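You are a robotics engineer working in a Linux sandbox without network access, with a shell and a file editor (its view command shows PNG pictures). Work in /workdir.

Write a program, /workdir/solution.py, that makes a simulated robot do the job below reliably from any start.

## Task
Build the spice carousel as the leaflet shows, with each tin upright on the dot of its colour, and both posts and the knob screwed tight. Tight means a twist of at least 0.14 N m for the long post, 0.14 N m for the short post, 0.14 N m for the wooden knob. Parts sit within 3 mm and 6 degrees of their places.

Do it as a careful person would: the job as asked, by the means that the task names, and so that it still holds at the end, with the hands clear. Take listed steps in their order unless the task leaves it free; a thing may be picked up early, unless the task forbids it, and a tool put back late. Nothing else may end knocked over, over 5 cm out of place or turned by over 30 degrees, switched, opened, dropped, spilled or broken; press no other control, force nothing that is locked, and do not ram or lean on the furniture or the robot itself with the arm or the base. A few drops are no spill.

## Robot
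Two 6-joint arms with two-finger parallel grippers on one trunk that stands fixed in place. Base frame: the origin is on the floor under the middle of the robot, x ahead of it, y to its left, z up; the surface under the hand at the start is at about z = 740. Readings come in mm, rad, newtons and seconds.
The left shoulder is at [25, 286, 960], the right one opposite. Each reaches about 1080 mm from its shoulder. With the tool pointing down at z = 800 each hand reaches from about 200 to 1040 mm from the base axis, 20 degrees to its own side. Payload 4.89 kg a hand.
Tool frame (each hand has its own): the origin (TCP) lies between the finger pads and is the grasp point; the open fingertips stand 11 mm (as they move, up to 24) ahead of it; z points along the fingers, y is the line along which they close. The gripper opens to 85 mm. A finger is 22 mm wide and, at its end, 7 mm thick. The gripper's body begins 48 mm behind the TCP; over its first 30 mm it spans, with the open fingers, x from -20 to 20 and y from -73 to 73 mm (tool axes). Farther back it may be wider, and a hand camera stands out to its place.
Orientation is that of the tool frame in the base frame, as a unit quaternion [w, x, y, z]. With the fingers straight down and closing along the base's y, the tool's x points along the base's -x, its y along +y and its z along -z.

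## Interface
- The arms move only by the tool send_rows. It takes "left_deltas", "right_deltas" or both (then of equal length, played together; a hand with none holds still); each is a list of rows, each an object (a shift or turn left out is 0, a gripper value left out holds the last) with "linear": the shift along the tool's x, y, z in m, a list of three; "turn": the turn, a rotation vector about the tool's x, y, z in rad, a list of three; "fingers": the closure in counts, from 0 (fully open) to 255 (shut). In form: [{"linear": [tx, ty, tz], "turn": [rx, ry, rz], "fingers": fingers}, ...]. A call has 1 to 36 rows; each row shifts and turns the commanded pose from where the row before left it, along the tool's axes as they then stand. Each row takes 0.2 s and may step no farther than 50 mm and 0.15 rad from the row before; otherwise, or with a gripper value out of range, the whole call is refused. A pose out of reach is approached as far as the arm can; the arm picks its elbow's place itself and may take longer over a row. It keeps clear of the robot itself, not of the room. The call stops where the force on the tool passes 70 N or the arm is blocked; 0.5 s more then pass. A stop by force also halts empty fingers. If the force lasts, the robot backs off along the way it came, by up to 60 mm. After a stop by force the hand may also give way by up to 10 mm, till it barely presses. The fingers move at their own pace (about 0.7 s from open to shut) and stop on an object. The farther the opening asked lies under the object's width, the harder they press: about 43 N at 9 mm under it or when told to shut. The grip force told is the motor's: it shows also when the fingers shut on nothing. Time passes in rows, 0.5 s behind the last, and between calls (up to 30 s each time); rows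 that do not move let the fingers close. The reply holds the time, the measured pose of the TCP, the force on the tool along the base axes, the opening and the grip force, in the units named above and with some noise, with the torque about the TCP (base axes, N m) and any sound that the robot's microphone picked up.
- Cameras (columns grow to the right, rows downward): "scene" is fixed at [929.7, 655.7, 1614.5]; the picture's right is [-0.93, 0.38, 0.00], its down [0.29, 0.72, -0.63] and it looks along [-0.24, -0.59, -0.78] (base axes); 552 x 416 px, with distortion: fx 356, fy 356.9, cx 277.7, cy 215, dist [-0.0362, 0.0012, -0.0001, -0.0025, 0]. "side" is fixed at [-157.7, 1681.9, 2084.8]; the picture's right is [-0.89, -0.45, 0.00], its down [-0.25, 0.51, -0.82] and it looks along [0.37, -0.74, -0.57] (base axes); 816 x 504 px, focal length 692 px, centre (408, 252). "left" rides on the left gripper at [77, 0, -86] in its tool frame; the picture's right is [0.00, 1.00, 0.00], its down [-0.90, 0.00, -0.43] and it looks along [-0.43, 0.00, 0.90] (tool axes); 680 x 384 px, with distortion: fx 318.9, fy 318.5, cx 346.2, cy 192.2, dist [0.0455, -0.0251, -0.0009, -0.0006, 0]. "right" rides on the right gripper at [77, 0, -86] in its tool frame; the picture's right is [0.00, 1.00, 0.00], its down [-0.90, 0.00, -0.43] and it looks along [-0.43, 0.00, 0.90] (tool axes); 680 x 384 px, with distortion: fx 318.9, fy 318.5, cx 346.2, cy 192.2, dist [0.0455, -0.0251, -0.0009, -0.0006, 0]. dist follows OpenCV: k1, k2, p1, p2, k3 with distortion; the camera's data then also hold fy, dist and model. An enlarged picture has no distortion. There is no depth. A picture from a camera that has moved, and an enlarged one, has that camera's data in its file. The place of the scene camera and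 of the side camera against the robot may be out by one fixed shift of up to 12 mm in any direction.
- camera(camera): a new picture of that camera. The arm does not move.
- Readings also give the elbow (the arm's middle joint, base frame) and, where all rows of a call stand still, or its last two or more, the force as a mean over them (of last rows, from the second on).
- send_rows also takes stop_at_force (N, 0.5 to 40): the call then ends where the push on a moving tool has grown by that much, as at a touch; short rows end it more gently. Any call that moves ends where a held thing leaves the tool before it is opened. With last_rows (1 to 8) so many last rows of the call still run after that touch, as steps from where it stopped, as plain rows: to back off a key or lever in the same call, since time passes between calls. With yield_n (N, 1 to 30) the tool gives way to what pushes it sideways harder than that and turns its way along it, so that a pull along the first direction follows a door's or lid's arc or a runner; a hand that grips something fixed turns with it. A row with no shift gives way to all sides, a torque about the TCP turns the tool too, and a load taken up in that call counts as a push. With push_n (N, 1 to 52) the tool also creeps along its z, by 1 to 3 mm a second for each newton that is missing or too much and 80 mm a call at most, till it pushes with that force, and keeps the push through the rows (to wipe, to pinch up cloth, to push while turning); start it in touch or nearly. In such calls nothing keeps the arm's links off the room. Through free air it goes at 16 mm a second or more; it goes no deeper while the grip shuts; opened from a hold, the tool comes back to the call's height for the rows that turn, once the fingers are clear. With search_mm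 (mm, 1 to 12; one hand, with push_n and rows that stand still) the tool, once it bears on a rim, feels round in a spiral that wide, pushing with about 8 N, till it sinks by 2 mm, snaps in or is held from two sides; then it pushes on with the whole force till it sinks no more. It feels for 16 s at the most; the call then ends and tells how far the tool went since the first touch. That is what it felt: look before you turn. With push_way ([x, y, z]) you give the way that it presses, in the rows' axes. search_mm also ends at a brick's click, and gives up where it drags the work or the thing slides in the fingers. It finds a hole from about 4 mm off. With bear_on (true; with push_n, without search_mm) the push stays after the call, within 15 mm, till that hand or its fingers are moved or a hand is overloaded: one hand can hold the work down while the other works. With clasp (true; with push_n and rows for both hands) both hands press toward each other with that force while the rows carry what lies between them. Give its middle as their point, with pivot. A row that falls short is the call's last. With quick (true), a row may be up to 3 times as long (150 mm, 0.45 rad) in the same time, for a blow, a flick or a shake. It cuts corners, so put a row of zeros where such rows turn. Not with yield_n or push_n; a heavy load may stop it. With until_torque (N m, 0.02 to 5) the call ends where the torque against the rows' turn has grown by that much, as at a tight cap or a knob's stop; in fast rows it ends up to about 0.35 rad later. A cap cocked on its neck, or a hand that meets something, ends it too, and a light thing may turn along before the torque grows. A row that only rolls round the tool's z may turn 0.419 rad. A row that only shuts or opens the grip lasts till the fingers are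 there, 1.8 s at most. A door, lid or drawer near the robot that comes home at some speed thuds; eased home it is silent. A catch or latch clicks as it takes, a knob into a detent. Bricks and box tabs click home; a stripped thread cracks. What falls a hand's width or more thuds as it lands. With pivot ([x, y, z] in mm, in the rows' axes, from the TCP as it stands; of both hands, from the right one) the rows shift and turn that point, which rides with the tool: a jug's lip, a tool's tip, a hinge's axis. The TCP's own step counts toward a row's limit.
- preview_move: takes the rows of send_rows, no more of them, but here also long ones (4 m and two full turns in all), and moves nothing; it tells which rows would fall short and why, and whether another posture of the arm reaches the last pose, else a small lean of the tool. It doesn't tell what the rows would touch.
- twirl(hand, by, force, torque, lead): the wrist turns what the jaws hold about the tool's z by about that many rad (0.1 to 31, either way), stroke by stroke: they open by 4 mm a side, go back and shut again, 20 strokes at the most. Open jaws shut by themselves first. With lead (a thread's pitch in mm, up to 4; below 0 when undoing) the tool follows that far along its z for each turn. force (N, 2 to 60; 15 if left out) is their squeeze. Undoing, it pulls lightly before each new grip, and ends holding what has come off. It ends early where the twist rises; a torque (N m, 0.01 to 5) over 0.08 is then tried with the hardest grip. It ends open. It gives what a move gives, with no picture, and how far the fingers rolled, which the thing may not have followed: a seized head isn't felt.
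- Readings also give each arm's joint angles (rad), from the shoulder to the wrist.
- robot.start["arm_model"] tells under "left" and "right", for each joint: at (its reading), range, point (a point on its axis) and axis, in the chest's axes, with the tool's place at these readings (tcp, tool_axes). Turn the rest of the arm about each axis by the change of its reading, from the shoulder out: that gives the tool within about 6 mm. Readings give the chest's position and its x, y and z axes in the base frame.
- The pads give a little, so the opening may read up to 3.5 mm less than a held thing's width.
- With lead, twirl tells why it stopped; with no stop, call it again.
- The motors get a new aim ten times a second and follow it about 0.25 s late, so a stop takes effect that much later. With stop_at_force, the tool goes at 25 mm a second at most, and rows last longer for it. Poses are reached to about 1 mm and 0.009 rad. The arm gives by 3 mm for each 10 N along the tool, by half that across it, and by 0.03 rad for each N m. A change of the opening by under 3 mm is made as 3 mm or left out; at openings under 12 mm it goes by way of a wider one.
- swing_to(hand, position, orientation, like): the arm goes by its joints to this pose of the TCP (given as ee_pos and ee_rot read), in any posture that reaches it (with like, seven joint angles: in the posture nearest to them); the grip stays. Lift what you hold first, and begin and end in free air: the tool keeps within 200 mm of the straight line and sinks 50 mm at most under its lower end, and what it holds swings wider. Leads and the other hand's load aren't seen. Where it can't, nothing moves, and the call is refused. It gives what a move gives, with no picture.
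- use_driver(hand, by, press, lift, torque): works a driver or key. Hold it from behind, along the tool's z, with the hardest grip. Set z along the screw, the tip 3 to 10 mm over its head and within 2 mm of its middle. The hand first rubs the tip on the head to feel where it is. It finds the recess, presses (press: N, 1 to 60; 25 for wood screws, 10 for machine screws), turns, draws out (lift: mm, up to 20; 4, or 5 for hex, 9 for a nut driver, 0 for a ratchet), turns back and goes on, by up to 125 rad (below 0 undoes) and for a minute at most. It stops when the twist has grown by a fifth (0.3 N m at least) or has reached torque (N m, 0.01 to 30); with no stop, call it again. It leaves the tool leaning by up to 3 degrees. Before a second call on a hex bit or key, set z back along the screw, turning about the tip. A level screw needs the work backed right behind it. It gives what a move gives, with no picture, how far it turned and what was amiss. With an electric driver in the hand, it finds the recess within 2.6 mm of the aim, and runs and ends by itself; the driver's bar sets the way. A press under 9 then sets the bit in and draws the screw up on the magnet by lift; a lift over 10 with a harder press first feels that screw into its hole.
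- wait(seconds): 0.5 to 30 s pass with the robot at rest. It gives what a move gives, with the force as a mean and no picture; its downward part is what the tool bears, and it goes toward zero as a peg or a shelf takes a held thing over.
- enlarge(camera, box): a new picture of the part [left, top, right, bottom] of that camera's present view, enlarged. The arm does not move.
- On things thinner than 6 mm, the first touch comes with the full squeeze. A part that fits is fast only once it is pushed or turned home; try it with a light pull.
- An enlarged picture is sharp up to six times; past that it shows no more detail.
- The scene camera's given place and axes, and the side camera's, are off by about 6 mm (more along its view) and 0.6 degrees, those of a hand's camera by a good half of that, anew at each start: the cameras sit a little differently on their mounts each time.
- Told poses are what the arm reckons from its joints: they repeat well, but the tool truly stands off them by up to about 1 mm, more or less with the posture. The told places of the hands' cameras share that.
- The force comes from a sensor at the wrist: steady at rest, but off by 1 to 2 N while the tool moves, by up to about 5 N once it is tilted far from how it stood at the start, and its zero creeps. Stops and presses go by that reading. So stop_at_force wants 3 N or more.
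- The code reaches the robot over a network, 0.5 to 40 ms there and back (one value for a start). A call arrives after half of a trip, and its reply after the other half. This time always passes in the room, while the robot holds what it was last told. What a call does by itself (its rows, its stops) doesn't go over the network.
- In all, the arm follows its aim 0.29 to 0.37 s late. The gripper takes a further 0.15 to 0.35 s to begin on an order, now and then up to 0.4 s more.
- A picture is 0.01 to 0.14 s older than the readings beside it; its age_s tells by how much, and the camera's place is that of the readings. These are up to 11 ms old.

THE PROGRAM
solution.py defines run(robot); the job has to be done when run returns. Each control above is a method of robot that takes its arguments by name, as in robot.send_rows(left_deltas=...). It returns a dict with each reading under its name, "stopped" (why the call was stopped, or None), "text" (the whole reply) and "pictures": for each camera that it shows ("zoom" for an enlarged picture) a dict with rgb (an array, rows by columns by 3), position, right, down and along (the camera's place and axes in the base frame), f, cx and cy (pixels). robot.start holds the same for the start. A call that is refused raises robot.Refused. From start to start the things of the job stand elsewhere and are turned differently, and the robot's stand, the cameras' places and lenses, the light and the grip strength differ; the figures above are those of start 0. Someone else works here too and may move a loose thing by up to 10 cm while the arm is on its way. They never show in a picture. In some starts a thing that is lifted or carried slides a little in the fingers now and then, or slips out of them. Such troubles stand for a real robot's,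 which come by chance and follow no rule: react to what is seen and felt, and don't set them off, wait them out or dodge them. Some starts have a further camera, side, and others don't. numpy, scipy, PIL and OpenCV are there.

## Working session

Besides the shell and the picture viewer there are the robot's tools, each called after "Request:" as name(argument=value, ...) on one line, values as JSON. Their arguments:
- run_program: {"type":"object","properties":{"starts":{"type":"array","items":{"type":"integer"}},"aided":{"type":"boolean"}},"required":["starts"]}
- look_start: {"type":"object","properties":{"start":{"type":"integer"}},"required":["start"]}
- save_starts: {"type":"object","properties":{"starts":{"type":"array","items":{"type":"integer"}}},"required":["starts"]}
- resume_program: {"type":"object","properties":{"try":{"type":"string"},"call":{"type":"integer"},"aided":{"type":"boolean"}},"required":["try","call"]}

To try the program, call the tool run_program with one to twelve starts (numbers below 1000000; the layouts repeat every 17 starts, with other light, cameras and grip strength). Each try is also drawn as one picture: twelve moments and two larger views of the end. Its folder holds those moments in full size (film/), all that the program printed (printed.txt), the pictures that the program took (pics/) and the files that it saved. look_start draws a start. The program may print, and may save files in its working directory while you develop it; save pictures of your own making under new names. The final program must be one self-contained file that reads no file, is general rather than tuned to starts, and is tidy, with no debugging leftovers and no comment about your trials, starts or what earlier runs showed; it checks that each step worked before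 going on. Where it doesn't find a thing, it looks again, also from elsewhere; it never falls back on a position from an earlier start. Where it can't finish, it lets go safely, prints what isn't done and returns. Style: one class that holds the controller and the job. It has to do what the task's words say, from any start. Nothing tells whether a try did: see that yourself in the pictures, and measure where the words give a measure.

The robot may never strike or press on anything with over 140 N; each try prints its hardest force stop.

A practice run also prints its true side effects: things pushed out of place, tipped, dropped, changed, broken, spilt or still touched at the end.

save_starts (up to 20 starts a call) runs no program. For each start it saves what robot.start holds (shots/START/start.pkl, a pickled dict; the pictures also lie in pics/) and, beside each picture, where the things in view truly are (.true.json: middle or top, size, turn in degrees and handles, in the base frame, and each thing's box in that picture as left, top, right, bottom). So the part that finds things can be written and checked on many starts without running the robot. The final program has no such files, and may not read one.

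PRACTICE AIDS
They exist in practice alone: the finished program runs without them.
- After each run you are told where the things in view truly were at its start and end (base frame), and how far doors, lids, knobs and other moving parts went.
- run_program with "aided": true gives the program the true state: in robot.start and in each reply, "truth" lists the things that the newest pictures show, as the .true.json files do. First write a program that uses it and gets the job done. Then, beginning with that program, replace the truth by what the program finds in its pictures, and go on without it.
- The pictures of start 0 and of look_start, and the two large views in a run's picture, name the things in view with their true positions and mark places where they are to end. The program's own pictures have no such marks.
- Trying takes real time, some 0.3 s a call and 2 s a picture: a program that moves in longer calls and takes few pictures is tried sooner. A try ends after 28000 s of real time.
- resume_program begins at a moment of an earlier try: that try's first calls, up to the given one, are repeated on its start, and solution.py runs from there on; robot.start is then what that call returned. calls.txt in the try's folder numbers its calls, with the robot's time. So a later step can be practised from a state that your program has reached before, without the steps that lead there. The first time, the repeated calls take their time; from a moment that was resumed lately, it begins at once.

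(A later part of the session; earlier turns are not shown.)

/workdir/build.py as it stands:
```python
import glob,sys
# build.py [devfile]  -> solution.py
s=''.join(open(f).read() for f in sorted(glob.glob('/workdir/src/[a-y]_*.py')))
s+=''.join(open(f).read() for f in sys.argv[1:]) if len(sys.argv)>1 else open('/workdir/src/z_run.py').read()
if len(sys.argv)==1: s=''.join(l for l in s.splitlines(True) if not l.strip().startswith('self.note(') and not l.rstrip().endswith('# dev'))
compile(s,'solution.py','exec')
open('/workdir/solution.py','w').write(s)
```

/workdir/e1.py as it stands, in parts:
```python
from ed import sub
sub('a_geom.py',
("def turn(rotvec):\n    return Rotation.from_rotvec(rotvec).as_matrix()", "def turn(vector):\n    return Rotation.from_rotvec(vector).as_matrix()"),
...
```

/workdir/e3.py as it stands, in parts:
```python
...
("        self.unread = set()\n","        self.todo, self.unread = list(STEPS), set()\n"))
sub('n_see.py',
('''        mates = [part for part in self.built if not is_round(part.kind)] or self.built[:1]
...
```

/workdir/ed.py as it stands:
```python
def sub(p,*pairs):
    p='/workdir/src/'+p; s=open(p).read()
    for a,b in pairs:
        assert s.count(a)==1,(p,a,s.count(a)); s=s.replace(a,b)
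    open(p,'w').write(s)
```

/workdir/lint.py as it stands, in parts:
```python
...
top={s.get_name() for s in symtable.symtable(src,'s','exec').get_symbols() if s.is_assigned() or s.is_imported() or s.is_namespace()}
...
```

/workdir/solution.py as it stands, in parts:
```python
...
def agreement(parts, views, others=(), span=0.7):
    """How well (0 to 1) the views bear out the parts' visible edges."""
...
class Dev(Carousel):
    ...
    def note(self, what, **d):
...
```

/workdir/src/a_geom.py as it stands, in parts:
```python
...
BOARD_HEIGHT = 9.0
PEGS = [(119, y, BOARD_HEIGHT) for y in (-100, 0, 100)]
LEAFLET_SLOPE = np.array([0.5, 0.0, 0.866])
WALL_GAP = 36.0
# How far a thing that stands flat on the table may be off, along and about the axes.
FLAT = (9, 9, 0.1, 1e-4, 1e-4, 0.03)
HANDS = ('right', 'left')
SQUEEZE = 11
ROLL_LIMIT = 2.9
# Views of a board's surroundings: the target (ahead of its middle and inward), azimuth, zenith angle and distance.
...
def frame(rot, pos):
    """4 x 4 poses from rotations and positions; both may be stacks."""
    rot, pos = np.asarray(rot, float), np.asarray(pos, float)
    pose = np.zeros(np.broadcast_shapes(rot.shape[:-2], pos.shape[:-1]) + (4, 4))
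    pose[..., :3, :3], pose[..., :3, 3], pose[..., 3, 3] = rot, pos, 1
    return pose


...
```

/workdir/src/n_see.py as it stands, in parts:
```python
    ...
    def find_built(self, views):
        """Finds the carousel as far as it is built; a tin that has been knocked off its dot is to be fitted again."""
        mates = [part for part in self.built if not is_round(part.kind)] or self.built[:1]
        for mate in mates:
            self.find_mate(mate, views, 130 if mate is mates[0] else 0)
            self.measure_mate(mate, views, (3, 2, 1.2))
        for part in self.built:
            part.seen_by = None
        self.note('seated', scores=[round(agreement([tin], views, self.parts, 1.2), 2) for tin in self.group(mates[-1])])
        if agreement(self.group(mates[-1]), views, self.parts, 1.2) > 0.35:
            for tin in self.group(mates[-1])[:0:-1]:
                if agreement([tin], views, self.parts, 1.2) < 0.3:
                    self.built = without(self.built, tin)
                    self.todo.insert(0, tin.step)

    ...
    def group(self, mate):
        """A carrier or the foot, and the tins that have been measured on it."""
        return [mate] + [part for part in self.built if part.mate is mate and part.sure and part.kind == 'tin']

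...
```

```bash
cd /workdir; for s in 1 5 8 11 12 14; do echo == $s; awk '/DROP/{on=1} on && /DROP|found|trouble.*(not|no )|lid/' runs/027_start$s/log.txt | sed -E "s/^\[[0-9]+ [0-9]+s\]//; s/ at \[.*row.*//; s/ +/ /g; s/\{'name': '[a-z]+', 'side': (np.float64\()?([-0-9.]+)\)?\}/\2/" | awk '{printf "%s%s", (/DROP/?"\n":""), $0}' | cut -c1-170; echo; done; grep -h seated runs/027*/log.txt | grep -oE "0\.[0-9]+" | sort -n | head -5 | tr '\n' ' '; grep -B6 "no clear way" runs/027_start8/log.txt | cut -c1-150
```

```text
== 1

 DROP purple found purple 0.73 [835. 138. 823.] 1.00; lid 1.0
 DROP orange found orange 0.91 [837. 58. 769.] -0.05; lid -1.0 lid 1.0
 DROP blue found blue 1.08 [829. 44. 769.] 0.04; lid 1.0 lid 1.0
 DROP green found green 1.01 [757. 53. 770.] -0.01; lid 1.0
 DROP yellow found yellow 1.09 [574. 178. 760.] 0.00; lid -1.0
 DROP red found red 0.70 [706. 236. 807.] 1.00; lid -0.0

== 5

 DROP blue found blue 0.92 [883. -41. 760.] -0.00; found purple 0.60 [707. 85. 813.] 0.89; lid 1.0 lid 1.0
 DROP green found green 0.94 [858. -59. 766.] -0.16; lid -1.0 lid 1.0
 DROP yellow found yellow 0.86 [917. -44. 761.] -0.00; lid 1.0 lid 1.0
 DROP red found red 0.66 [721. -26. 808.] 1.00; lid 1.0

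== 8

 DROP orange found orange 1.06 [727. -86. 762.] -0.01; lid 1.0
 DROP blue found blue 0.93 [ 317. -189. 761.] -0.01; lid 1.0
 DROP green found green 0.99 [ 718. -136. 770.] -0.02; found knob 0.78 [ 761. -365. 765.] 1.00; lid -1.0
 DROP yellow found yellow 1.05 [ 474. -110. 761.] 0.00; lid 1.0 lid -1.0 trouble {'why': 'the right hand has no clear way'}
 DROP red

== 11

 DROP orange found orange 1.03 [855. 80. 761.] 0.05; lid 1.0
 DROP blue found green 0.97 [767. -25. 782.] 1.00; found blue 0.69 [726. 3. 787.] 0.75; lid 1.0 lid 1.0 lid 0.0 lid 1.0
 DROP green found green 0.98 [726. -9. 769.] -0.01; lid -1.0
 DROP yellow found yellow 0.75 [615. 122. 808.] 1.00; lid 1.0
 DROP red

== 12

 DROP orange found orange 1.05 [ 800. -108. 770.] -0.01; lid 0.0 lid 1.0
 DROP blue found blue 0.70 [748. 11. 808.] 1.00; lid 1.0
 DROP green found green 0.69 [682. -2. 808.] 1.00; lid 1.0
 DROP yellow found yellow 1.06 [542. -39. 761.] 0.00; lid 1.0
 DROP red found red 1.07 [498. 178. 762.] 0.02; lid -1.0

== 14

 DROP orange found orange 1.15 [831. 49. 761.] 0.03; lid 1.0 lid 1.0
 DROP blue found teal 1.27 [675. -27. 782.] 1.00; blue 1.05 [761. 10. 770.] -0.00; lid 1.0 lid 1.0
 DROP green found green 1.00 [714. -6. 770.] -0.01; lid 0.0 lid -0.0 lid 1.0
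 DROP yellow found yellow 0.74 [624. 141. 809.] 0.39; lid 0.0 lid 1.0 lid 1.0
 DROP red found red 1.14 [559. 96. 773.] 1.00; lid 1.0

0.12 0.33 0.37 0.39 0.43 [900 1740s] plan red right (60, 43.8, 2.0) [ 405.29 -260.7   739.99] cost 13.8 open 62 room 22.8
[908 1761s]  inspect red [0.6 0.3 0.7] 175.8deg score 0.62 at [ 414.52 -251.4   761.12] az -0.046
[908 1761s] lid {'name': 'red', 'side': np.float64(-1.0)}
[908 1761s] plan red right (72, 43.8, 2.0) [ 405.29 -260.7   739.99] cost 14.0 open 62 room 25.0
[912 1780s]  hover 0.67 [ 0.1 -0.5 -0.1] 0.0deg
[917 1789s]  closed w 44.0 grip 40 F [-0.6, 0.0, 1.2]
[918 1792s] trouble {'why': 'the right hand has no clear way'}
```

```bash
cd /workdir; export OMP_NUM_THREADS=1 OPENBLAS_NUM_THREADS=1; cat > e4.py <<'EOF'
from ed import sub
sub('a_geom.py',("PEGS = [(119, y, BOARD_HEIGHT) for y in (-100, 0, 100)]","# The pegs on the tin board, in its frame.\nPEGS = [(119, aside, BOARD_HEIGHT) for aside in (-100, 0, 100)]"),
("LEAFLET_SLOPE = np.array([0.5, 0.0, 0.866])\nWALL_GAP = 36.0\n","# The way in which the leaflet leans, and how far the wall stands behind its top.\nLEAFLET_SLOPE = np.array([0.5, 0.0, 0.866])\nWALL_GAP = 36.0\n"),
("SQUEEZE = 11\n","# How far under a part's width the fingers are sent, and how far the wrist may roll either way.\nSQUEEZE = 11\n"))
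sub('n_see.py',('''        self.note('seated', scores=[round(agreement([tin], views, self.parts, 1.2), 2) for tin in self.group(mates[-1])])
        if agreement(self.group(mates[-1]), views, self.parts, 1.2) > 0.35:
            for tin in self.group(mates[-1])[:0:-1]:
''','''        top = self.group(mates[-1])
        self.note('seated', scores=[round(agreement([tin], views, self.parts, 1.2), 2) for tin in top])
        if agreement(top, views, self.parts, 1.2) > 0.35:
            for tin in reversed(top[1:]):
'''))
EOF
python e4.py; python build.py; python lint.py; wc -l solution.py; awk 'length>120' solution.py | wc -l; grep -n -i -E "note|dev\b|trial|debug|pickle|open\(|truth" solution.py; cp solution.py final_a.py
```

```text
shadow .Carousel.tour aside
shadow .Carousel.find_lid aside
shadow .Carousel.plan aside
1792 solution.py
0
```

Request:
run_program(starts=[187,188,190,191,193,194,195,202])

```text
start 187: the program ran to its end; ended at 2105 s after 983 calls; force stops 0; side effects: none; picture: runs/028_start187/film.png
truly, at the start (base frame, mm): carousel foot middle [690.0, 4.0, 775.0], turned -131.0 degrees; bearing ring middle [870.0, 39.0, 746.0], turned -153.0 degrees; red spice tin middle [549.0, -250.0, 775.0], turned 27.0 degrees; yellow spice tin middle [658.0, -169.0, 784.0], turned -90.0 degrees; green spice tin middle [796.0, -167.0, 784.0], turned 110.0 degrees; blue spice tin middle [555.0, -354.0, 775.0], turned 165.0 degrees; orange spice tin middle [874.0, -240.0, 784.0], turned 128.0 degrees; purple spice tin middle [816.0, -330.0, 784.0], turned 6.0 degrees; white spice tin middle [656.0, -456.0, 779.0], turned -56.0 degrees; large carrier middle [924.0, 364.0, 762.0], turned -86.0 degrees; bearing ring middle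 [554.0, 415.0, 746.0], turned 172.0 degrees; pink spice tin middle [732.0, -317.0, 784.0], turned -90.0 degrees; teal spice tin middle [732.0, -169.0, 784.0], turned -90.0 degrees; brown spice tin middle [644.0, -275.0, 784.0], turned 91.0 degrees; grey spice tin middle [732.0, -243.0, 784.0], turned -90.0 degrees; beige spice tin middle [751.0, -414.0, 784.0], turned 129.0 degrees
truly, at the end (base frame, mm): carousel foot middle [690.0, 4.0, 775.0], turned -132.0 degrees; bearing ring middle [690.0, 4.0, 764.0], turned -162.0 degrees; red spice tin middle [625.0, 43.0, 809.0], turned 63.0 degrees; yellow spice tin middle [621.0, -23.0, 809.0], turned -136.0 degrees; green spice tin middle [668.0, -67.0, 809.0], turned 128.0 degrees; blue spice tin middle [732.0, -57.0, 809.0], turned -106.0 degrees; orange spice tin middle [765.0, -2.0, 809.0], turned 91.0 degrees; purple spice tin middle [742.0, 59.0, 809.0], turned 17.0 degrees; white spice tin middle [680.0, 79.0, 809.0], turned 87.0 degrees; large carrier middle [690.0, 4.0, 783.0], turned -120.0 degrees; bearing ring middle [690.0, 4.0, 886.0], turned 129.0 degrees; pink spice tin middle [642.0, 27.0, 931.0], turned -114.0 degrees; teal spice tin middle [653.0, -36.0, 931.0], turned -78.0 degrees; brown spice tin middle [716.0, -43.0, 931.0], turned -177.0 degrees; grey spice tin middle [745.0, 14.0, 931.0], turned -156.0 degrees; beige spice tin middle [698.0, 60.0, 931.0], turned -157.0 degrees
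The long post is tight at 0.22 N m.
The short post is tight at 0.22 N m.
The knob is tight at 0.20 N m.
The carousel is built, and both posts and the knob are tight.

start 188: the program ran to its end; ended at 2255 s after 1093 calls; force stops 0; side effects: none; picture: runs/028_start188/film.png
truly, at the start (base frame, mm): carousel foot middle [769.0, 199.0, 775.0], turned -152.0 degrees; bearing ring middle [797.0, 389.0, 755.0], turned 85.0 degrees; red spice tin middle [495.0, -97.0, 775.0], turned -46.0 degrees; yellow spice tin middle [608.0, 31.0, 784.0], turned -90.0 degrees; green spice tin middle [756.0, 31.0, 784.0], turned -90.0 degrees; blue spice tin middle [470.0, -189.0, 775.0], turned 176.0 degrees; orange spice tin middle [756.0, -117.0, 784.0], turned -90.0 degrees; purple spice tin middle [756.0, -43.0, 784.0], turned -90.0 degrees; white spice tin middle [684.0, -290.0, 762.0], turned -175.0 degrees; large carrier middle [786.0, 578.0, 762.0], turned -90.0 degrees; bearing ring middle [507.0, 534.0, 746.0], turned -169.0 degrees; pink spice tin middle [682.0, -117.0, 784.0], turned -90.0 degrees; teal spice tin middle [689.0, 43.0, 784.0], turned 100.0 degrees; brown spice tin middle [500.0, -15.0, 775.0], turned 24.0 degrees; grey spice tin middle [682.0, -43.0, 784.0], turned -90.0 degrees; beige spice tin middle [756.0, -191.0, 784.0], turned -90.0 degrees
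truly, at the end (base frame, mm): carousel foot middle [769.0, 199.0, 775.0], turned -152.0 degrees; bearing ring middle [769.0, 199.0, 764.0], turned 66.0 degrees; red spice tin middle [713.0, 255.0, 811.0], turned -2.0 degrees; yellow spice tin middle [699.0, 175.0, 809.0], turned -80.0 degrees; green spice tin middle [745.0, 129.0, 809.0], turned -45.0 degrees; blue spice tin middle [809.0, 137.0, 809.0], turned 132.0 degrees; orange spice tin middle [844.0, 189.0, 809.0], turned -83.0 degrees; purple spice tin middle [823.0, 252.0, 809.0], turned -40.0 degrees; white spice tin middle [775.0, 283.0, 811.0], turned -38.0 degrees; large carrier middle [769.0, 199.0, 783.0], turned -123.0 degrees; bearing ring middle [769.0, 199.0, 886.0], turned 152.0 degrees; pink spice tin middle [716.0, 210.0, 931.0], turned -72.0 degrees; teal spice tin middle [742.0, 152.0, 931.0], turned 135.0 degrees; brown spice tin middle [807.0, 158.0, 931.0], turned -11.0 degrees; grey spice tin middle [819.0, 222.0, 931.0], turned -36.0 degrees; beige spice tin middle [762.0, 253.0, 931.0], turned -111.0 degrees
The long post is tight at 0.21 N m.
The short post is tight at 0.20 N m.
The knob is tight at 0.20 N m.
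The carousel is built, and both posts and the knob are tight.

start 190: the program ran to its end; ended at 916 s after 574 calls; force stops 0; side effects: none; picture: runs/028_start190/film.png
truly, at the start (base frame, mm): carousel foot middle [598.0, 168.0, 775.0], turned 125.0 degrees; bearing ring middle [776.0, 206.0, 746.0], turned -58.0 degrees; red spice tin middle [445.0, -54.0, 775.0], turned -107.0 degrees; yellow spice tin middle [558.0, -19.0, 784.0], turned -90.0 degrees; green spice tin middle [706.0, -19.0, 784.0], turned -90.0 degrees; blue spice tin middle [470.0, -233.0, 775.0], turned 167.0 degrees; orange spice tin middle [716.0, -104.0, 784.0], turned -67.0 degrees; purple spice tin middle [881.0, -202.0, 762.0], turned 94.0 degrees; white spice tin middle [620.0, -274.0, 784.0], turned 6.0 degrees; large carrier middle [736.0, 528.0, 762.0], turned -90.0 degrees; bearing ring middle [346.0, 455.0, 746.0], turned -138.0 degrees; pink spice tin middle [632.0, -167.0, 784.0], turned -90.0 degrees; teal spice tin middle [632.0, -19.0, 784.0], turned -90.0 degrees; brown spice tin middle [535.0, -340.0, 762.0], turned 176.0 degrees; grey spice tin middle [645.0, -91.0, 784.0], turned 83.0 degrees; beige spice tin middle [725.0, -336.0, 762.0], turned -178.0 degrees
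truly, at the end (base frame, mm): carousel foot middle [598.0, 168.0, 775.0], turned 125.0 degrees; bearing ring middle [791.0, 208.0, 762.0], turned -20.0 degrees; red spice tin middle [445.0, -54.0, 775.0], turned -107.0 degrees; yellow spice tin middle [558.0, -19.0, 784.0], turned -90.0 degrees; green spice tin middle [706.0, -19.0, 784.0], turned -90.0 degrees; blue spice tin middle [470.0, -233.0, 775.0], turned 167.0 degrees; orange spice tin middle [716.0, -104.0, 784.0], turned -67.0 degrees; purple spice tin middle [881.0, -202.0, 762.0], turned 94.0 degrees; white spice tin middle [620.0, -274.0, 784.0], turned 6.0 degrees; large carrier middle [736.0, 528.0, 762.0], turned -90.0 degrees; bearing ring middle [346.0, 455.0, 746.0], turned -138.0 degrees; pink spice tin middle [632.0, -167.0, 784.0], turned -90.0 degrees; teal spice tin middle [632.0, -19.0, 784.0], turned -90.0 degrees; brown spice tin middle [535.0, -340.0, 762.0], turned 176.0 degrees; grey spice tin middle [645.0, -91.0, 784.0], turned 83.0 degrees; beige spice tin middle [725.0, -336.0, 762.0], turned -178.0 degrees
Setback with the ring: the left hand did not arrive: stopped in row 8 (left hand): the held thing left the tool; the commanded pose is now the measured one.
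Setback with the ring: the ring is not where it was seen.
Setback with the ring: the ring is not where it was seen.
Setback with the ring: the ring is not where it was seen.
Setback with the ring: the ring is not where it was seen.
Setback with the ring: the ring is not where it was seen.
Setback with the ring: the ring is not where it was seen.
Stopped: the ring is not where it was seen. Not done: ring, large carrier, long post, white tin, purple tin, orange tin, blue tin, green tin, yellow tin, red tin, ring, small carrier, short post, beige tin, grey tin, brown tin, teal tin, pink tin, knob

start 191: the program ran to its end; ended at 2582 s after 1183 calls; force stops 0; side effects: none; picture: runs/028_start191/film.png
truly, at the start (base frame, mm): carousel foot middle [627.0, 160.0, 775.0], turned -53.0 degrees; bearing ring middle [710.0, 361.0, 755.0], turned 180.0 degrees; red spice tin middle [303.0, -190.0, 775.0], turned 166.0 degrees; yellow spice tin middle [508.0, -19.0, 784.0], turned -90.0 degrees; green spice tin middle [656.0, -19.0, 784.0], turned -90.0 degrees; blue spice tin middle [500.0, -107.0, 784.0], turned -133.0 degrees; orange spice tin middle [585.0, -247.0, 784.0], turned -177.0 degrees; purple spice tin middle [726.0, -207.0, 784.0], turned -35.0 degrees; white spice tin middle [765.0, -275.0, 784.0], turned 91.0 degrees; large carrier middle [686.0, 528.0, 762.0], turned -90.0 degrees; bearing ring middle [331.0, 367.0, 746.0], turned -70.0 degrees; pink spice tin middle [582.0, -167.0, 784.0], turned -90.0 degrees; teal spice tin middle [582.0, -19.0, 784.0], turned -90.0 degrees; brown spice tin middle [508.0, -180.0, 784.0], turned 165.0 degrees; grey spice tin middle [831.0, -95.0, 762.0], turned 90.0 degrees; beige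 spice tin middle [656.0, -241.0, 784.0], turned -90.0 degrees
truly, at the end (base frame, mm): carousel foot middle [627.0, 160.0, 775.0], turned -54.0 degrees; bearing ring middle [628.0, 160.0, 764.0], turned 161.0 degrees; red spice tin middle [562.0, 198.0, 809.0], turned 59.0 degrees; yellow spice tin middle [558.0, 134.0, 809.0], turned -135.0 degrees; green spice tin middle [605.0, 90.0, 809.0], turned -81.0 degrees; blue spice tin middle [669.0, 99.0, 809.0], turned -117.0 degrees; orange spice tin middle [703.0, 154.0, 809.0], turned 93.0 degrees; purple spice tin middle [679.0, 216.0, 809.0], turned -53.0 degrees; white spice tin middle [618.0, 235.0, 809.0], turned 164.0 degrees; large carrier middle [627.0, 161.0, 783.0], turned -121.0 degrees; bearing ring middle [627.0, 161.0, 886.0], turned -96.0 degrees; pink spice tin middle [574.0, 168.0, 931.0], turned -63.0 degrees; teal spice tin middle [603.0, 112.0, 931.0], turned -27.0 degrees; brown spice tin middle [667.0, 121.0, 931.0], turned 129.0 degrees; grey spice tin middle [677.0, 186.0, 931.0], turned -106.0 degrees; beige spice tin middle [619.0, 216.0, 931.0], turned 36.0 degrees
The long post is tight at 0.22 N m.
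Setback with the short post: the fingers met something at the short post.
The short post is tight at 0.21 N m.
The knob is tight at 0.21 N m.
The carousel is built, and both posts and the knob are tight.

start 193: the program ran to its end; ended at 2298 s after 1058 calls; force stops 0; side effects: none; picture: runs/028_start193/film.png
truly, at the start (base frame, mm): carousel foot middle [723.0, 24.0, 775.0], turned -15.0 degrees; bearing ring middle [788.0, 205.0, 755.0], turned -90.0 degrees; red spice tin middle [566.0, -272.0, 784.0], turned 5.0 degrees; yellow spice tin middle [558.0, -169.0, 784.0], turned -90.0 degrees; green spice tin middle [706.0, -169.0, 784.0], turned -90.0 degrees; blue spice tin middle [451.0, -193.0, 775.0], turned -18.0 degrees; orange spice tin middle [706.0, -317.0, 784.0], turned -90.0 degrees; purple spice tin middle [727.0, -248.0, 784.0], turned -48.0 degrees; white spice tin middle [609.0, -426.0, 784.0], turned -104.0 degrees; large carrier middle [736.0, 378.0, 762.0], turned -90.0 degrees; bearing ring middle [534.0, 412.0, 755.0], turned 3.0 degrees; pink spice tin middle [632.0, -317.0, 784.0], turned -90.0 degrees; teal spice tin middle [632.0, -169.0, 784.0], turned -90.0 degrees; brown spice tin middle [539.0, -412.0, 784.0], turned 136.0 degrees; grey spice tin middle [632.0, -243.0, 784.0], turned -90.0 degrees; beige spice tin middle [700.0, -492.0, 762.0], turned -2.0 degrees
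truly, at the end (base frame, mm): carousel foot middle [723.0, 24.0, 775.0], turned -15.0 degrees; bearing ring middle [723.0, 25.0, 764.0], turned -95.0 degrees; red spice tin middle [659.0, 64.0, 809.0], turned 44.0 degrees; yellow spice tin middle [653.0, -2.0, 809.0], turned -117.0 degrees; green spice tin middle [700.0, -46.0, 809.0], turned -72.0 degrees; blue spice tin middle [763.0, -38.0, 809.0], turned 54.0 degrees; orange spice tin middle [798.0, 16.0, 809.0], turned -134.0 degrees; purple spice tin middle [775.0, 79.0, 809.0], turned -101.0 degrees; white spice tin middle [713.0, 100.0, 809.0], turned -32.0 degrees; large carrier middle [723.0, 24.0, 783.0], turned -122.0 degrees; bearing ring middle [723.0, 24.0, 886.0], turned -34.0 degrees; pink spice tin middle [669.0, 26.0, 931.0], turned -90.0 degrees; teal spice tin middle [706.0, -26.0, 931.0], turned -54.0 degrees; brown spice tin middle [768.0, -9.0, 931.0], turned 90.0 degrees; grey spice tin middle [768.0, 57.0, 931.0], turned -133.0 degrees; beige spice tin middle [707.0, 76.0, 931.0], turned 109.0 degrees
The long post is tight at 0.20 N m.
The short post is tight at 0.21 N m.
Setback with the beige tin: the right hand did not arrive: stopped in row 6 (right hand): the held thing left the tool; the commanded pose is now the measured one.
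The knob is tight at 0.20 N m.
The carousel is built, and both posts and the knob are tight.

start 194: the program ran to its end; ended at 2833 s after 1356 calls; force stops 0; side effects: none; picture: runs/028_start194/film.png
truly, at the start (base frame, mm): carousel foot middle [740.0, 118.0, 775.0], turned 111.0 degrees; bearing ring middle [854.0, 297.0, 755.0], turned 95.0 degrees; red spice tin middle [468.0, -134.0, 775.0], turned -38.0 degrees; yellow spice tin middle [658.0, -69.0, 784.0], turned -90.0 degrees; green spice tin middle [806.0, -69.0, 784.0], turned -90.0 degrees; blue spice tin middle [566.0, -108.0, 775.0], turned 54.0 degrees; orange spice tin middle [806.0, -217.0, 784.0], turned -90.0 degrees; purple spice tin middle [726.0, -247.0, 784.0], turned -94.0 degrees; white spice tin middle [775.0, -390.0, 762.0], turned 5.0 degrees; large carrier middle [926.0, 475.0, 762.0], turned 94.0 degrees; bearing ring middle [616.0, 542.0, 755.0], turned 108.0 degrees; pink spice tin middle [670.0, -394.0, 762.0], turned 180.0 degrees; teal spice tin middle [732.0, -69.0, 784.0], turned -90.0 degrees; brown spice tin middle [528.0, -238.0, 775.0], turned -130.0 degrees; grey spice tin middle [732.0, -143.0, 784.0], turned -90.0 degrees; beige spice tin middle [862.0, -301.0, 784.0], turned 80.0 degrees
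truly, at the end (base frame, mm): carousel foot middle [740.0, 118.0, 775.0], turned 111.0 degrees; bearing ring middle [740.0, 118.0, 764.0], turned 76.0 degrees; red spice tin middle [810.0, 89.0, 809.0], turned 43.0 degrees; yellow spice tin middle [808.0, 154.0, 809.0], turned -81.0 degrees; green spice tin middle [754.0, 193.0, 809.0], turned -63.0 degrees; blue spice tin middle [691.0, 176.0, 809.0], turned 122.0 degrees; orange spice tin middle [666.0, 114.0, 809.0], turned -136.0 degrees; purple spice tin middle [698.0, 57.0, 809.0], turned -74.0 degrees; white spice tin middle [760.0, 47.0, 809.0], turned 160.0 degrees; large carrier middle [740.0, 118.0, 783.0], turned 67.0 degrees; bearing ring middle [740.0, 118.0, 886.0], turned 66.0 degrees; pink spice tin middle [795.0, 107.0, 931.0], turned -119.0 degrees; teal spice tin middle [767.0, 167.0, 931.0], turned 37.0 degrees; brown spice tin middle [704.0, 158.0, 931.0], turned -158.0 degrees; grey spice tin middle [691.0, 95.0, 931.0], turned -139.0 degrees; beige spice tin middle [747.0, 65.0, 931.0], turned 161.0 degrees
The long post is tight at 0.21 N m.
Setback with the purple tin: the purple tin is not where it was seen.
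The short post is tight at 0.20 N m.
Setback with the teal tin: the left hand did not arrive: stopped in row 9 (left hand): the held thing left the tool; the commanded pose is now the measured one.
Setback with the teal tin: the teal tin has slipped out of the fingers.
The knob is tight at 0.20 N m.
The carousel is built, and both posts and the knob are tight.

start 195: the program ran to its end; ended at 2393 s after 1159 calls; force stops 0; side effects: none; picture: runs/028_start195/film.png
truly, at the start (base frame, mm): carousel foot middle [570.0, 9.0, 775.0], turned -137.0 degrees; bearing ring middle [674.0, 214.0, 755.0], turned -22.0 degrees; red spice tin middle [414.0, -252.0, 762.0], turned 89.0 degrees; yellow spice tin middle [508.0, -169.0, 784.0], turned -90.0 degrees; green spice tin middle [656.0, -169.0, 784.0], turned -90.0 degrees; blue spice tin middle [310.0, -254.0, 775.0], turned 95.0 degrees; orange spice tin middle [763.0, -251.0, 784.0], turned -94.0 degrees; purple spice tin middle [692.0, -235.0, 784.0], turned 178.0 degrees; white spice tin middle [582.0, -391.0, 784.0], turned -90.0 degrees; large carrier middle [686.0, 378.0, 762.0], turned -90.0 degrees; bearing ring middle [382.0, 219.0, 746.0], turned -42.0 degrees; pink spice tin middle [582.0, -317.0, 784.0], turned -90.0 degrees; teal spice tin middle [586.0, -146.0, 784.0], turned -91.0 degrees; brown spice tin middle [513.0, -361.0, 784.0], turned -18.0 degrees; grey spice tin middle [582.0, -243.0, 784.0], turned -90.0 degrees; beige spice tin middle [666.0, -417.0, 784.0], turned 148.0 degrees
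truly, at the end (base frame, mm): carousel foot middle [570.0, 9.0, 775.0], turned -138.0 degrees; bearing ring middle [571.0, 9.0, 764.0], turned -42.0 degrees; red spice tin middle [513.0, 58.0, 809.0], turned -36.0 degrees; yellow spice tin middle [498.0, -6.0, 809.0], turned -135.0 degrees; green spice tin middle [536.0, -56.0, 809.0], turned -72.0 degrees; blue spice tin middle [601.0, -58.0, 809.0], turned 157.0 degrees; orange spice tin middle [643.0, -10.0, 809.0], turned -149.0 degrees; purple spice tin middle [630.0, 55.0, 809.0], turned -163.0 degrees; white spice tin middle [572.0, 85.0, 809.0], turned 10.0 degrees; large carrier middle [570.0, 9.0, 783.0], turned -130.0 degrees; bearing ring middle [571.0, 9.0, 886.0], turned -65.0 degrees; pink spice tin middle [523.0, 36.0, 931.0], turned -117.0 degrees; teal spice tin middle [530.0, -29.0, 931.0], turned -128.0 degrees; brown spice tin middle [593.0, -41.0, 931.0], turned -63.0 degrees; grey spice tin middle [626.0, 15.0, 931.0], turned -163.0 degrees; beige spice tin middle [582.0, 63.0, 931.0], turned -142.0 degrees
The long post is tight at 0.22 N m.
The short post is tight at 0.24 N m.
Setback with the brown tin: the brown tin is not where it was seen.
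The knob is tight at 0.20 N m.
The carousel is built, and both posts and the knob are tight.

start 202: the program ran to its end; ended at 2443 s after 1150 calls; force stops 0; side effects: none; picture: runs/028_start202/film.png
truly, at the start (base frame, mm): carousel foot middle [878.0, 224.0, 775.0], turned 18.0 degrees; bearing ring middle [897.0, 417.0, 755.0], turned -79.0 degrees; red spice tin middle [576.0, 5.0, 775.0], turned -21.0 degrees; yellow spice tin middle [708.0, 31.0, 784.0], turned -90.0 degrees; green spice tin middle [856.0, 31.0, 784.0], turned -90.0 degrees; blue spice tin middle [565.0, -125.0, 775.0], turned -144.0 degrees; orange spice tin middle [849.0, -132.0, 784.0], turned 95.0 degrees; purple spice tin middle [856.0, -43.0, 784.0], turned -90.0 degrees; white spice tin middle [781.0, -295.0, 762.0], turned 1.0 degrees; large carrier middle [886.0, 578.0, 762.0], turned -90.0 degrees; bearing ring middle [530.0, 478.0, 746.0], turned 51.0 degrees; pink spice tin middle [782.0, -117.0, 784.0], turned -90.0 degrees; teal spice tin middle [786.0, 58.0, 784.0], turned 47.0 degrees; brown spice tin middle [618.0, -216.0, 762.0], turned 89.0 degrees; grey spice tin middle [782.0, -43.0, 784.0], turned -90.0 degrees; beige spice tin middle [986.0, -302.0, 762.0], turned 12.0 degrees
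truly, at the end (base frame, mm): carousel foot middle [878.0, 224.0, 775.0], turned 17.0 degrees; bearing ring middle [878.0, 224.0, 764.0], turned -90.0 degrees; red spice tin middle [809.0, 253.0, 809.0], turned 53.0 degrees; yellow spice tin middle [813.0, 188.0, 809.0], turned -82.0 degrees; green spice tin middle [866.0, 150.0, 809.0], turned -36.0 degrees; blue spice tin middle [928.0, 167.0, 809.0], turned 169.0 degrees; orange spice tin middle [954.0, 228.0, 809.0], turned 94.0 degrees; purple spice tin middle [921.0, 285.0, 809.0], turned -29.0 degrees; white spice tin middle [858.0, 296.0, 809.0], turned 58.0 degrees; large carrier middle [878.0, 224.0, 783.0], turned -113.0 degrees; bearing ring middle [878.0, 224.0, 886.0], turned 23.0 degrees; pink spice tin middle [835.0, 257.0, 931.0], turned -99.0 degrees; teal spice tin middle [834.0, 193.0, 931.0], turned 74.0 degrees; brown spice tin middle [894.0, 171.0, 931.0], turned 100.0 degrees; grey spice tin middle [932.0, 223.0, 931.0], turned -53.0 degrees; beige spice tin middle [896.0, 277.0, 931.0], turned 62.0 degrees
The long post is tight at 0.21 N m.
The short post is tight at 0.21 N m.
The knob is tight at 0.20 N m.
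The carousel is built, and both posts and the knob are tight.
```

View /workdir/runs/028_start188/film.png

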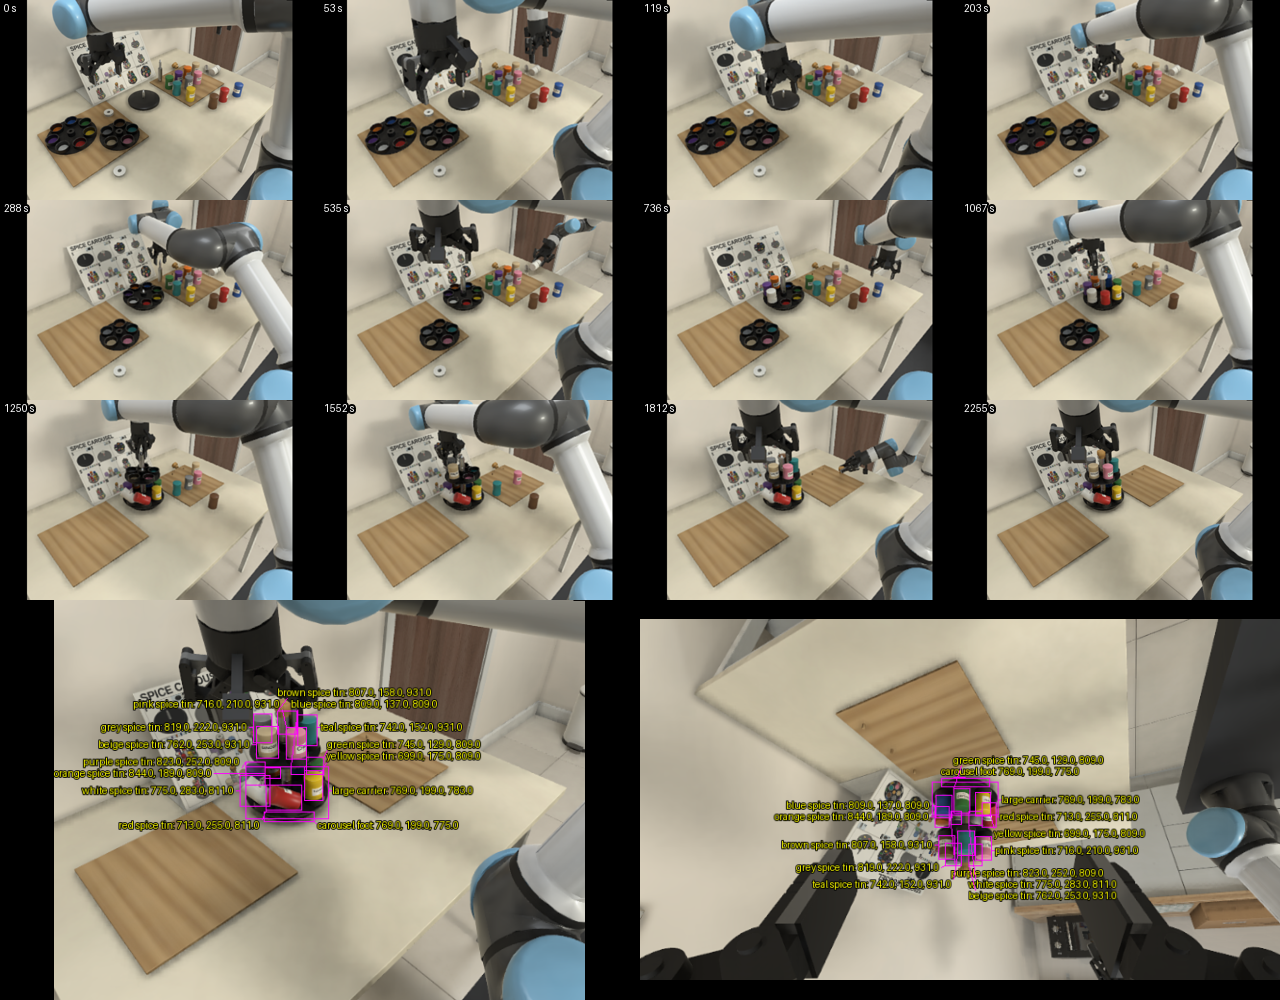

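```bash
cd /workdir; ls runs/028_start188/pics | wc -l; ls runs/028_start188/pics | sed -n '1,6p;200,204p'; ls runs/028_start188/pics | tail -3; grep -n -E "twirl" runs/028_start188/calls.txt; cat runs/028_start188/pics/$(ls runs/028_start188/pics | tail -2 | head -1)
```

```text
436
000_left.json
000_left.png
000_right.json
000_right.png
000_scene.json
000_scene.png
438_zoom.png
441_zoom.json
441_zoom.png
444_zoom.json
444_zoom.png
988_zoom.png
992_zoom.json
992_zoom.png
186:186 385.2 s twirl
187:187 406.5 s twirl
641:641 1326.9 s twirl
642:642 1348.0 s twirl
950:950 1942.3 s twirl
951:951 1993.0 s twirl
1050:1050 2178.9 s twirl
1051:1051 2201.9 s twirl
{"position": [643.0, -136.3, 908.1], "right": [0.5822, 0.813, 0.0036], "down": [0.7331, -0.5269, 0.4301], "along": [0.3516, -0.2477, -0.9027], "f": 793.1, "cx": 358.3, "cy": 144.6, "age_s": 0.141}
```

```bash
cd /workdir; awk '$2>=1040 && $2<=1260' runs/028_start188/calls.txt | awk '{printf "%s:%d:%s ", $1, $2, substr($4,1,3)}'; cat > t33.py <<'EOF'
import sys,glob,cv2,numpy as np,os
d,a,b=sys.argv[1],int(sys.argv[2]),int(sys.argv[3]); cols=int(sys.argv[4]) if len(sys.argv)>4 else 5
ims=[]
for f in sorted(glob.glob(d+'/pics/*_zoom.png'),key=lambda f:int(os.path.basename(f).split('_')[0])):
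    k=int(os.path.basename(f).split('_')[0])
    if a<=k<=b:
        w=1600//cols; im=cv2.resize(cv2.imread(f),(w,w*384//680),interpolation=cv2.INTER_AREA)[::-1,::-1].copy(); cv2.putText(im,str(k),(4,16),0,.6,(0,255,255),2); ims.append(im)
while len(ims)%cols: ims.append(ims[0]*0)
cv2.imwrite('m1.png',np.vstack([np.hstack(ims[i:i+cols]) for i in range(0,len(ims),cols)]))
EOF
python t33.py runs/028_start188 525 640
```

```text
531:1040:sen 532:1041:sen 533:1047:sen 534:1051:sen 535:1052:sen 536:1057:sen 537:1057:pre 538:1059:sen 539:1061:sen 540:1061:enl 541:1061:pre 542:1066:sen 543:1066:enl 544:1067:pre 545:1070:sen 546:1070:enl 547:1070:enl 548:1070:pre 549:1076:sen 550:1076:enl 551:1076:enl 552:1078:sen 553:1079:pre 554:1081:sen 555:1081:enl 556:1085:sen 557:1087:sen 558:1088:sen 559:1089:sen 560:1091:sen 561:1094:sen 562:1094:pre 563:1100:sen 564:1100:enl 565:1100:enl 566:1102:sen 567:1103:sen 568:1105:sen 569:1106:sen 570:1111:sen 571:1114:sen 572:1116:sen 573:1120:sen 574:1120:pre 575:1122:sen 576:1124:sen 577:1124:enl 578:1124:pre 579:1130:sen 580:1130:enl 581:1136:pre 582:1141:sen 583:1146:sen 584:1146:pre 585:1150:sen 586:1150:enl 587:1150:enl 588:1150:pre 589:1156:sen 590:1156:enl 591:1156:enl 592:1164:sen 593:1164:pre 594:1168:sen 595:1168:enl 596:1172:sen 597:1173:sen 598:1174:sen 599:1176:sen 600:1178:sen 601:1181:sen 602:1181:pre 603:1185:sen 604:1190:sen 605:1190:enl 606:1193:sen 607:1196:sen 608:1198:sen 609:1201:sen 610:1202:pre 611:1209:sen 612:1211:sen 613:1211:pre 614:1216:sen 615:1216:enl 616:1216:enl 617:1216:pre 618:1222:sen 619:1222:enl 620:1222:enl 621:1225:sen 622:1225:pre 623:1228:sen 624:1228:enl 625:1232:sen 626:1233:sen 627:1234:sen 628:1235:sen 629:1237:sen 630:1240:sen 631:1240:pre 632:1248:sen 633:1248:enl 634:1248:enl 635:1250:sen 636:1251:sen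 637:1252:sen 638:1254:sen 639:1256:sen 640:1258:sen 
```

View /workdir/m1.png

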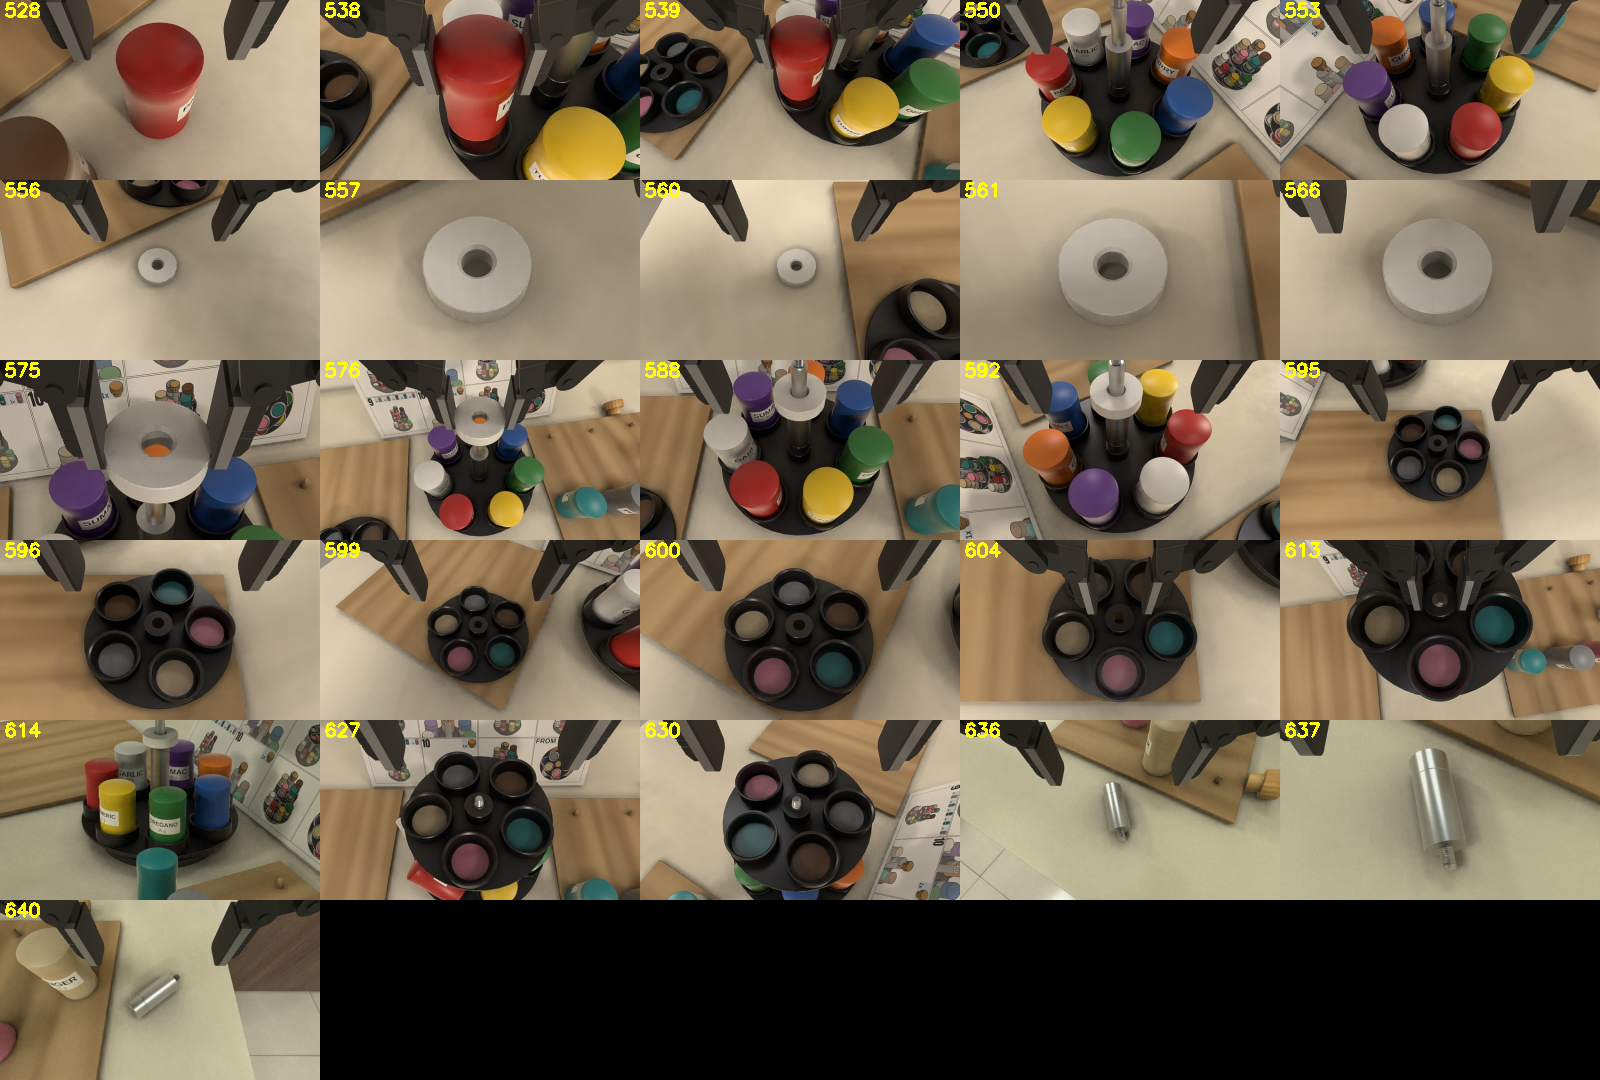

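```bash
cd /workdir; for d in runs/02[45]_*; do awk '/plan small carrier/{on=1} /verify small carrier/{on=0} on && /insert|search/' $d/log.txt | cut -d']' -f2- | cut -c1-92 | sed "s/^/${d##*start}/"; done; cat > solution.py <<'EOF'
import cv2
def run(robot):
    print(robot.start['text'][:900])
    p = robot.enlarge(camera='right', box=[170, 96, 510, 288])
EOF
```

```text
137  insert [0.64 0.14 0.05] F [-0.1, 0.1, 0.7] T [-0.04, -0.02, 0.04] w 30.0 stopped in row 14
139  insert [-0.32  0.04 -0.28] F [-0.6, 0.8, 1.0] T [-0.12, -0.14, 0.04] w 29.2 stopped in row
140  insert [-0.01  0.02 -0.35] F [0.1, 0.0, -0.4] T [0.0, -0.02, 0.0] w 30.1 stopped in row 15
142  insert [ 0.26 -0.13 -0.78] F [-1.2, 0.2, 1.1] T [-0.08, -0.11, 0.03] w 30.1 stopped in row
143  insert [ 0.07  0.3  -0.17] F [0.3, -0.6, 2.0] T [0.06, 0.15, -0.01] w 30.0 stopped in row 
144  insert [ 0.56  0.02 -0.11] F [0.4, 0.4, 1.1] T [-0.03, 0.09, 0.02] w 30.1 stopped in row 1
149  insert [ 0.54  0.08 -0.5 ] F [-0.9, 0.6, 0.0] T [-0.1, -0.11, 0.03] w 29.6 stopped in row 
151  insert [ 0.18 -0.11 -0.47] F [-1.0, -1.3, 0.8] T [0.12, -0.16, 0.02] w 29.9 stopped in row
158  insert [-0.49 -0.17 -0.25] F [1.9, 1.4, 0.8] T [-0.17, 0.21, -0.05] w 29.9 stopped in row 
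162  insert [-0.04 -0.06  0.23] F [0.2, -0.1, 1.0] T [-0.03, 0.01, 0.01] w 30.0 stopped in row 
163  insert [-0.17  0.02 -0.22] F [-1.0, -0.3, 0.5] T [0.04, -0.14, -0.01] w 30.1 stopped in ro
164  insert [-0.13 -0.14  0.01] F [0.4, -0.1, 0.6] T [0.04, 0.08, 0.0] w 29.9 stopped in row 15
165  insert [-0.17  0.    0.94] F [-0.2, 0.7, 1.2] T [-0.1, -0.02, 0.02] w 29.9 stopped in row 
167  insert [ 0.21 -0.36 -0.2 ] F [0.0, -1.6, 0.1] T [0.12, 0.1, -0.01] w 30.1 stopped in row 1
169  insert [ 0.08 -0.2  -0.17] F [0.5, -1.3, -0.5] T [0.09, 0.12, 0.0] w 30.1 stopped in row 1
172  insert [-0.3  -0.51 13.66] F [-1.4, 0.1, -2.0] T [-0.01, -0.03, -0.02] w 30.0 stopped in r
172  insert [-0.81 -0.51  0.87] F [-1.7, 0.5, -0.1] T [-0.04, -0.05, 0.0] w 30.0 stopped in row
```

Request:
resume_program(try="028_start188", call=570)

```text
start 188: the program ran to its end; ended at 1111 s after 1 calls; force stops 0; side effects: sc carrier1 is still touched; picture: runs/029_start188/film.png
truly, at the start (base frame, mm): carousel foot middle [769.0, 199.0, 775.0], turned -152.0 degrees; bearing ring middle [797.0, 389.0, 755.0], turned 85.0 degrees; red spice tin middle [495.0, -97.0, 775.0], turned -46.0 degrees; yellow spice tin middle [608.0, 31.0, 784.0], turned -90.0 degrees; green spice tin middle [756.0, 31.0, 784.0], turned -90.0 degrees; blue spice tin middle [470.0, -189.0, 775.0], turned 176.0 degrees; orange spice tin middle [756.0, -117.0, 784.0], turned -90.0 degrees; purple spice tin middle [756.0, -43.0, 784.0], turned -90.0 degrees; white spice tin middle [684.0, -290.0, 762.0], turned -175.0 degrees; large carrier middle [786.0, 578.0, 762.0], turned -90.0 degrees; bearing ring middle [507.0, 534.0, 746.0], turned -169.0 degrees; pink spice tin middle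 [682.0, -117.0, 784.0], turned -90.0 degrees; teal spice tin middle [689.0, 43.0, 784.0], turned 100.0 degrees; brown spice tin middle [500.0, -15.0, 775.0], turned 24.0 degrees; grey spice tin middle [682.0, -43.0, 784.0], turned -90.0 degrees; beige spice tin middle [756.0, -191.0, 784.0], turned -90.0 degrees
truly, at the end (base frame, mm): carousel foot middle [769.0, 199.0, 775.0], turned -152.0 degrees; bearing ring middle [770.0, 199.0, 764.0], turned 66.0 degrees; red spice tin middle [706.0, 240.0, 809.0], turned 26.0 degrees; yellow spice tin middle [699.0, 174.0, 809.0], turned -81.0 degrees; green spice tin middle [745.0, 129.0, 809.0], turned -45.0 degrees; blue spice tin middle [809.0, 134.0, 809.0], turned 121.0 degrees; orange spice tin middle [844.0, 190.0, 809.0], turned -90.0 degrees; purple spice tin middle [823.0, 252.0, 809.0], turned -46.0 degrees; white spice tin middle [762.0, 274.0, 809.0], turned -29.0 degrees; large carrier middle [769.0, 199.0, 783.0], turned -122.0 degrees; bearing ring middle [770.0, 199.0, 886.0], turned 156.0 degrees; pink spice tin middle [682.0, -117.0, 784.0], turned -90.0 degrees; teal spice tin middle [689.0, 43.0, 784.0], turned 100.0 degrees; brown spice tin middle [500.0, -15.0, 775.0], turned 24.0 degrees; grey spice tin middle [682.0, -43.0, 784.0], turned -90.0 degrees; beige spice tin middle [756.0, -191.0, 784.0], turned -90.0 degrees
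t: 1111.3
left_ee_pos: [776.5, 197.8, 949.2]
left_ee_rot: [-0.134, 0.077, 0.988, 0.011]
left_ft_force: [1.7, -0.6, -1.9]
left_torque: [0.08, 0.26, -0.01]
left_width: 30.0
left_grip_force: 43.6
left_joint angles: [0.124, 0.838, 0.0, 0.824, 1.393, 1.581, -0.03]
left_elbow: [371.8, 374.0, 1243.9]
right_ee_pos: [451.3, -446.4, 1207.6]
right_ee_rot: [0.259, -0.504, 0.808, 0.162]
right_ft_force: [-1.1, -1.2, 0.1]
right_torque: [0.12, -0.15, 0.0]
right_width: 85.3
right_grip_force: 0.1
right_joint angles: [-0.812, -0.347, 0.0, 1.74, 1.145, 0.995, -2.002]
right_elbow: [-34.0, -310.0, 1360.0]
left joints allow a turn about the tool's z of: [2.967, -2.967]
chest position: [-0.1, -0.1, 959.9]
chest axes: [[1.0, 0.0, 0.0], [0.0, 1.0, 0.0], [0.0, 0.0, 1.0]]
```

```bash
cd /workdir; cat > solution.py <<'EOF'
def run(robot):
    print([l for l in robot.start['text'].splitlines() if not l.startswith(('right', 'chest'))][:9], robot.start['stopped'])
    p = robot.enlarge(camera='right', box=[170, 96, 510, 288])
EOF
```

```text
(no output)
```

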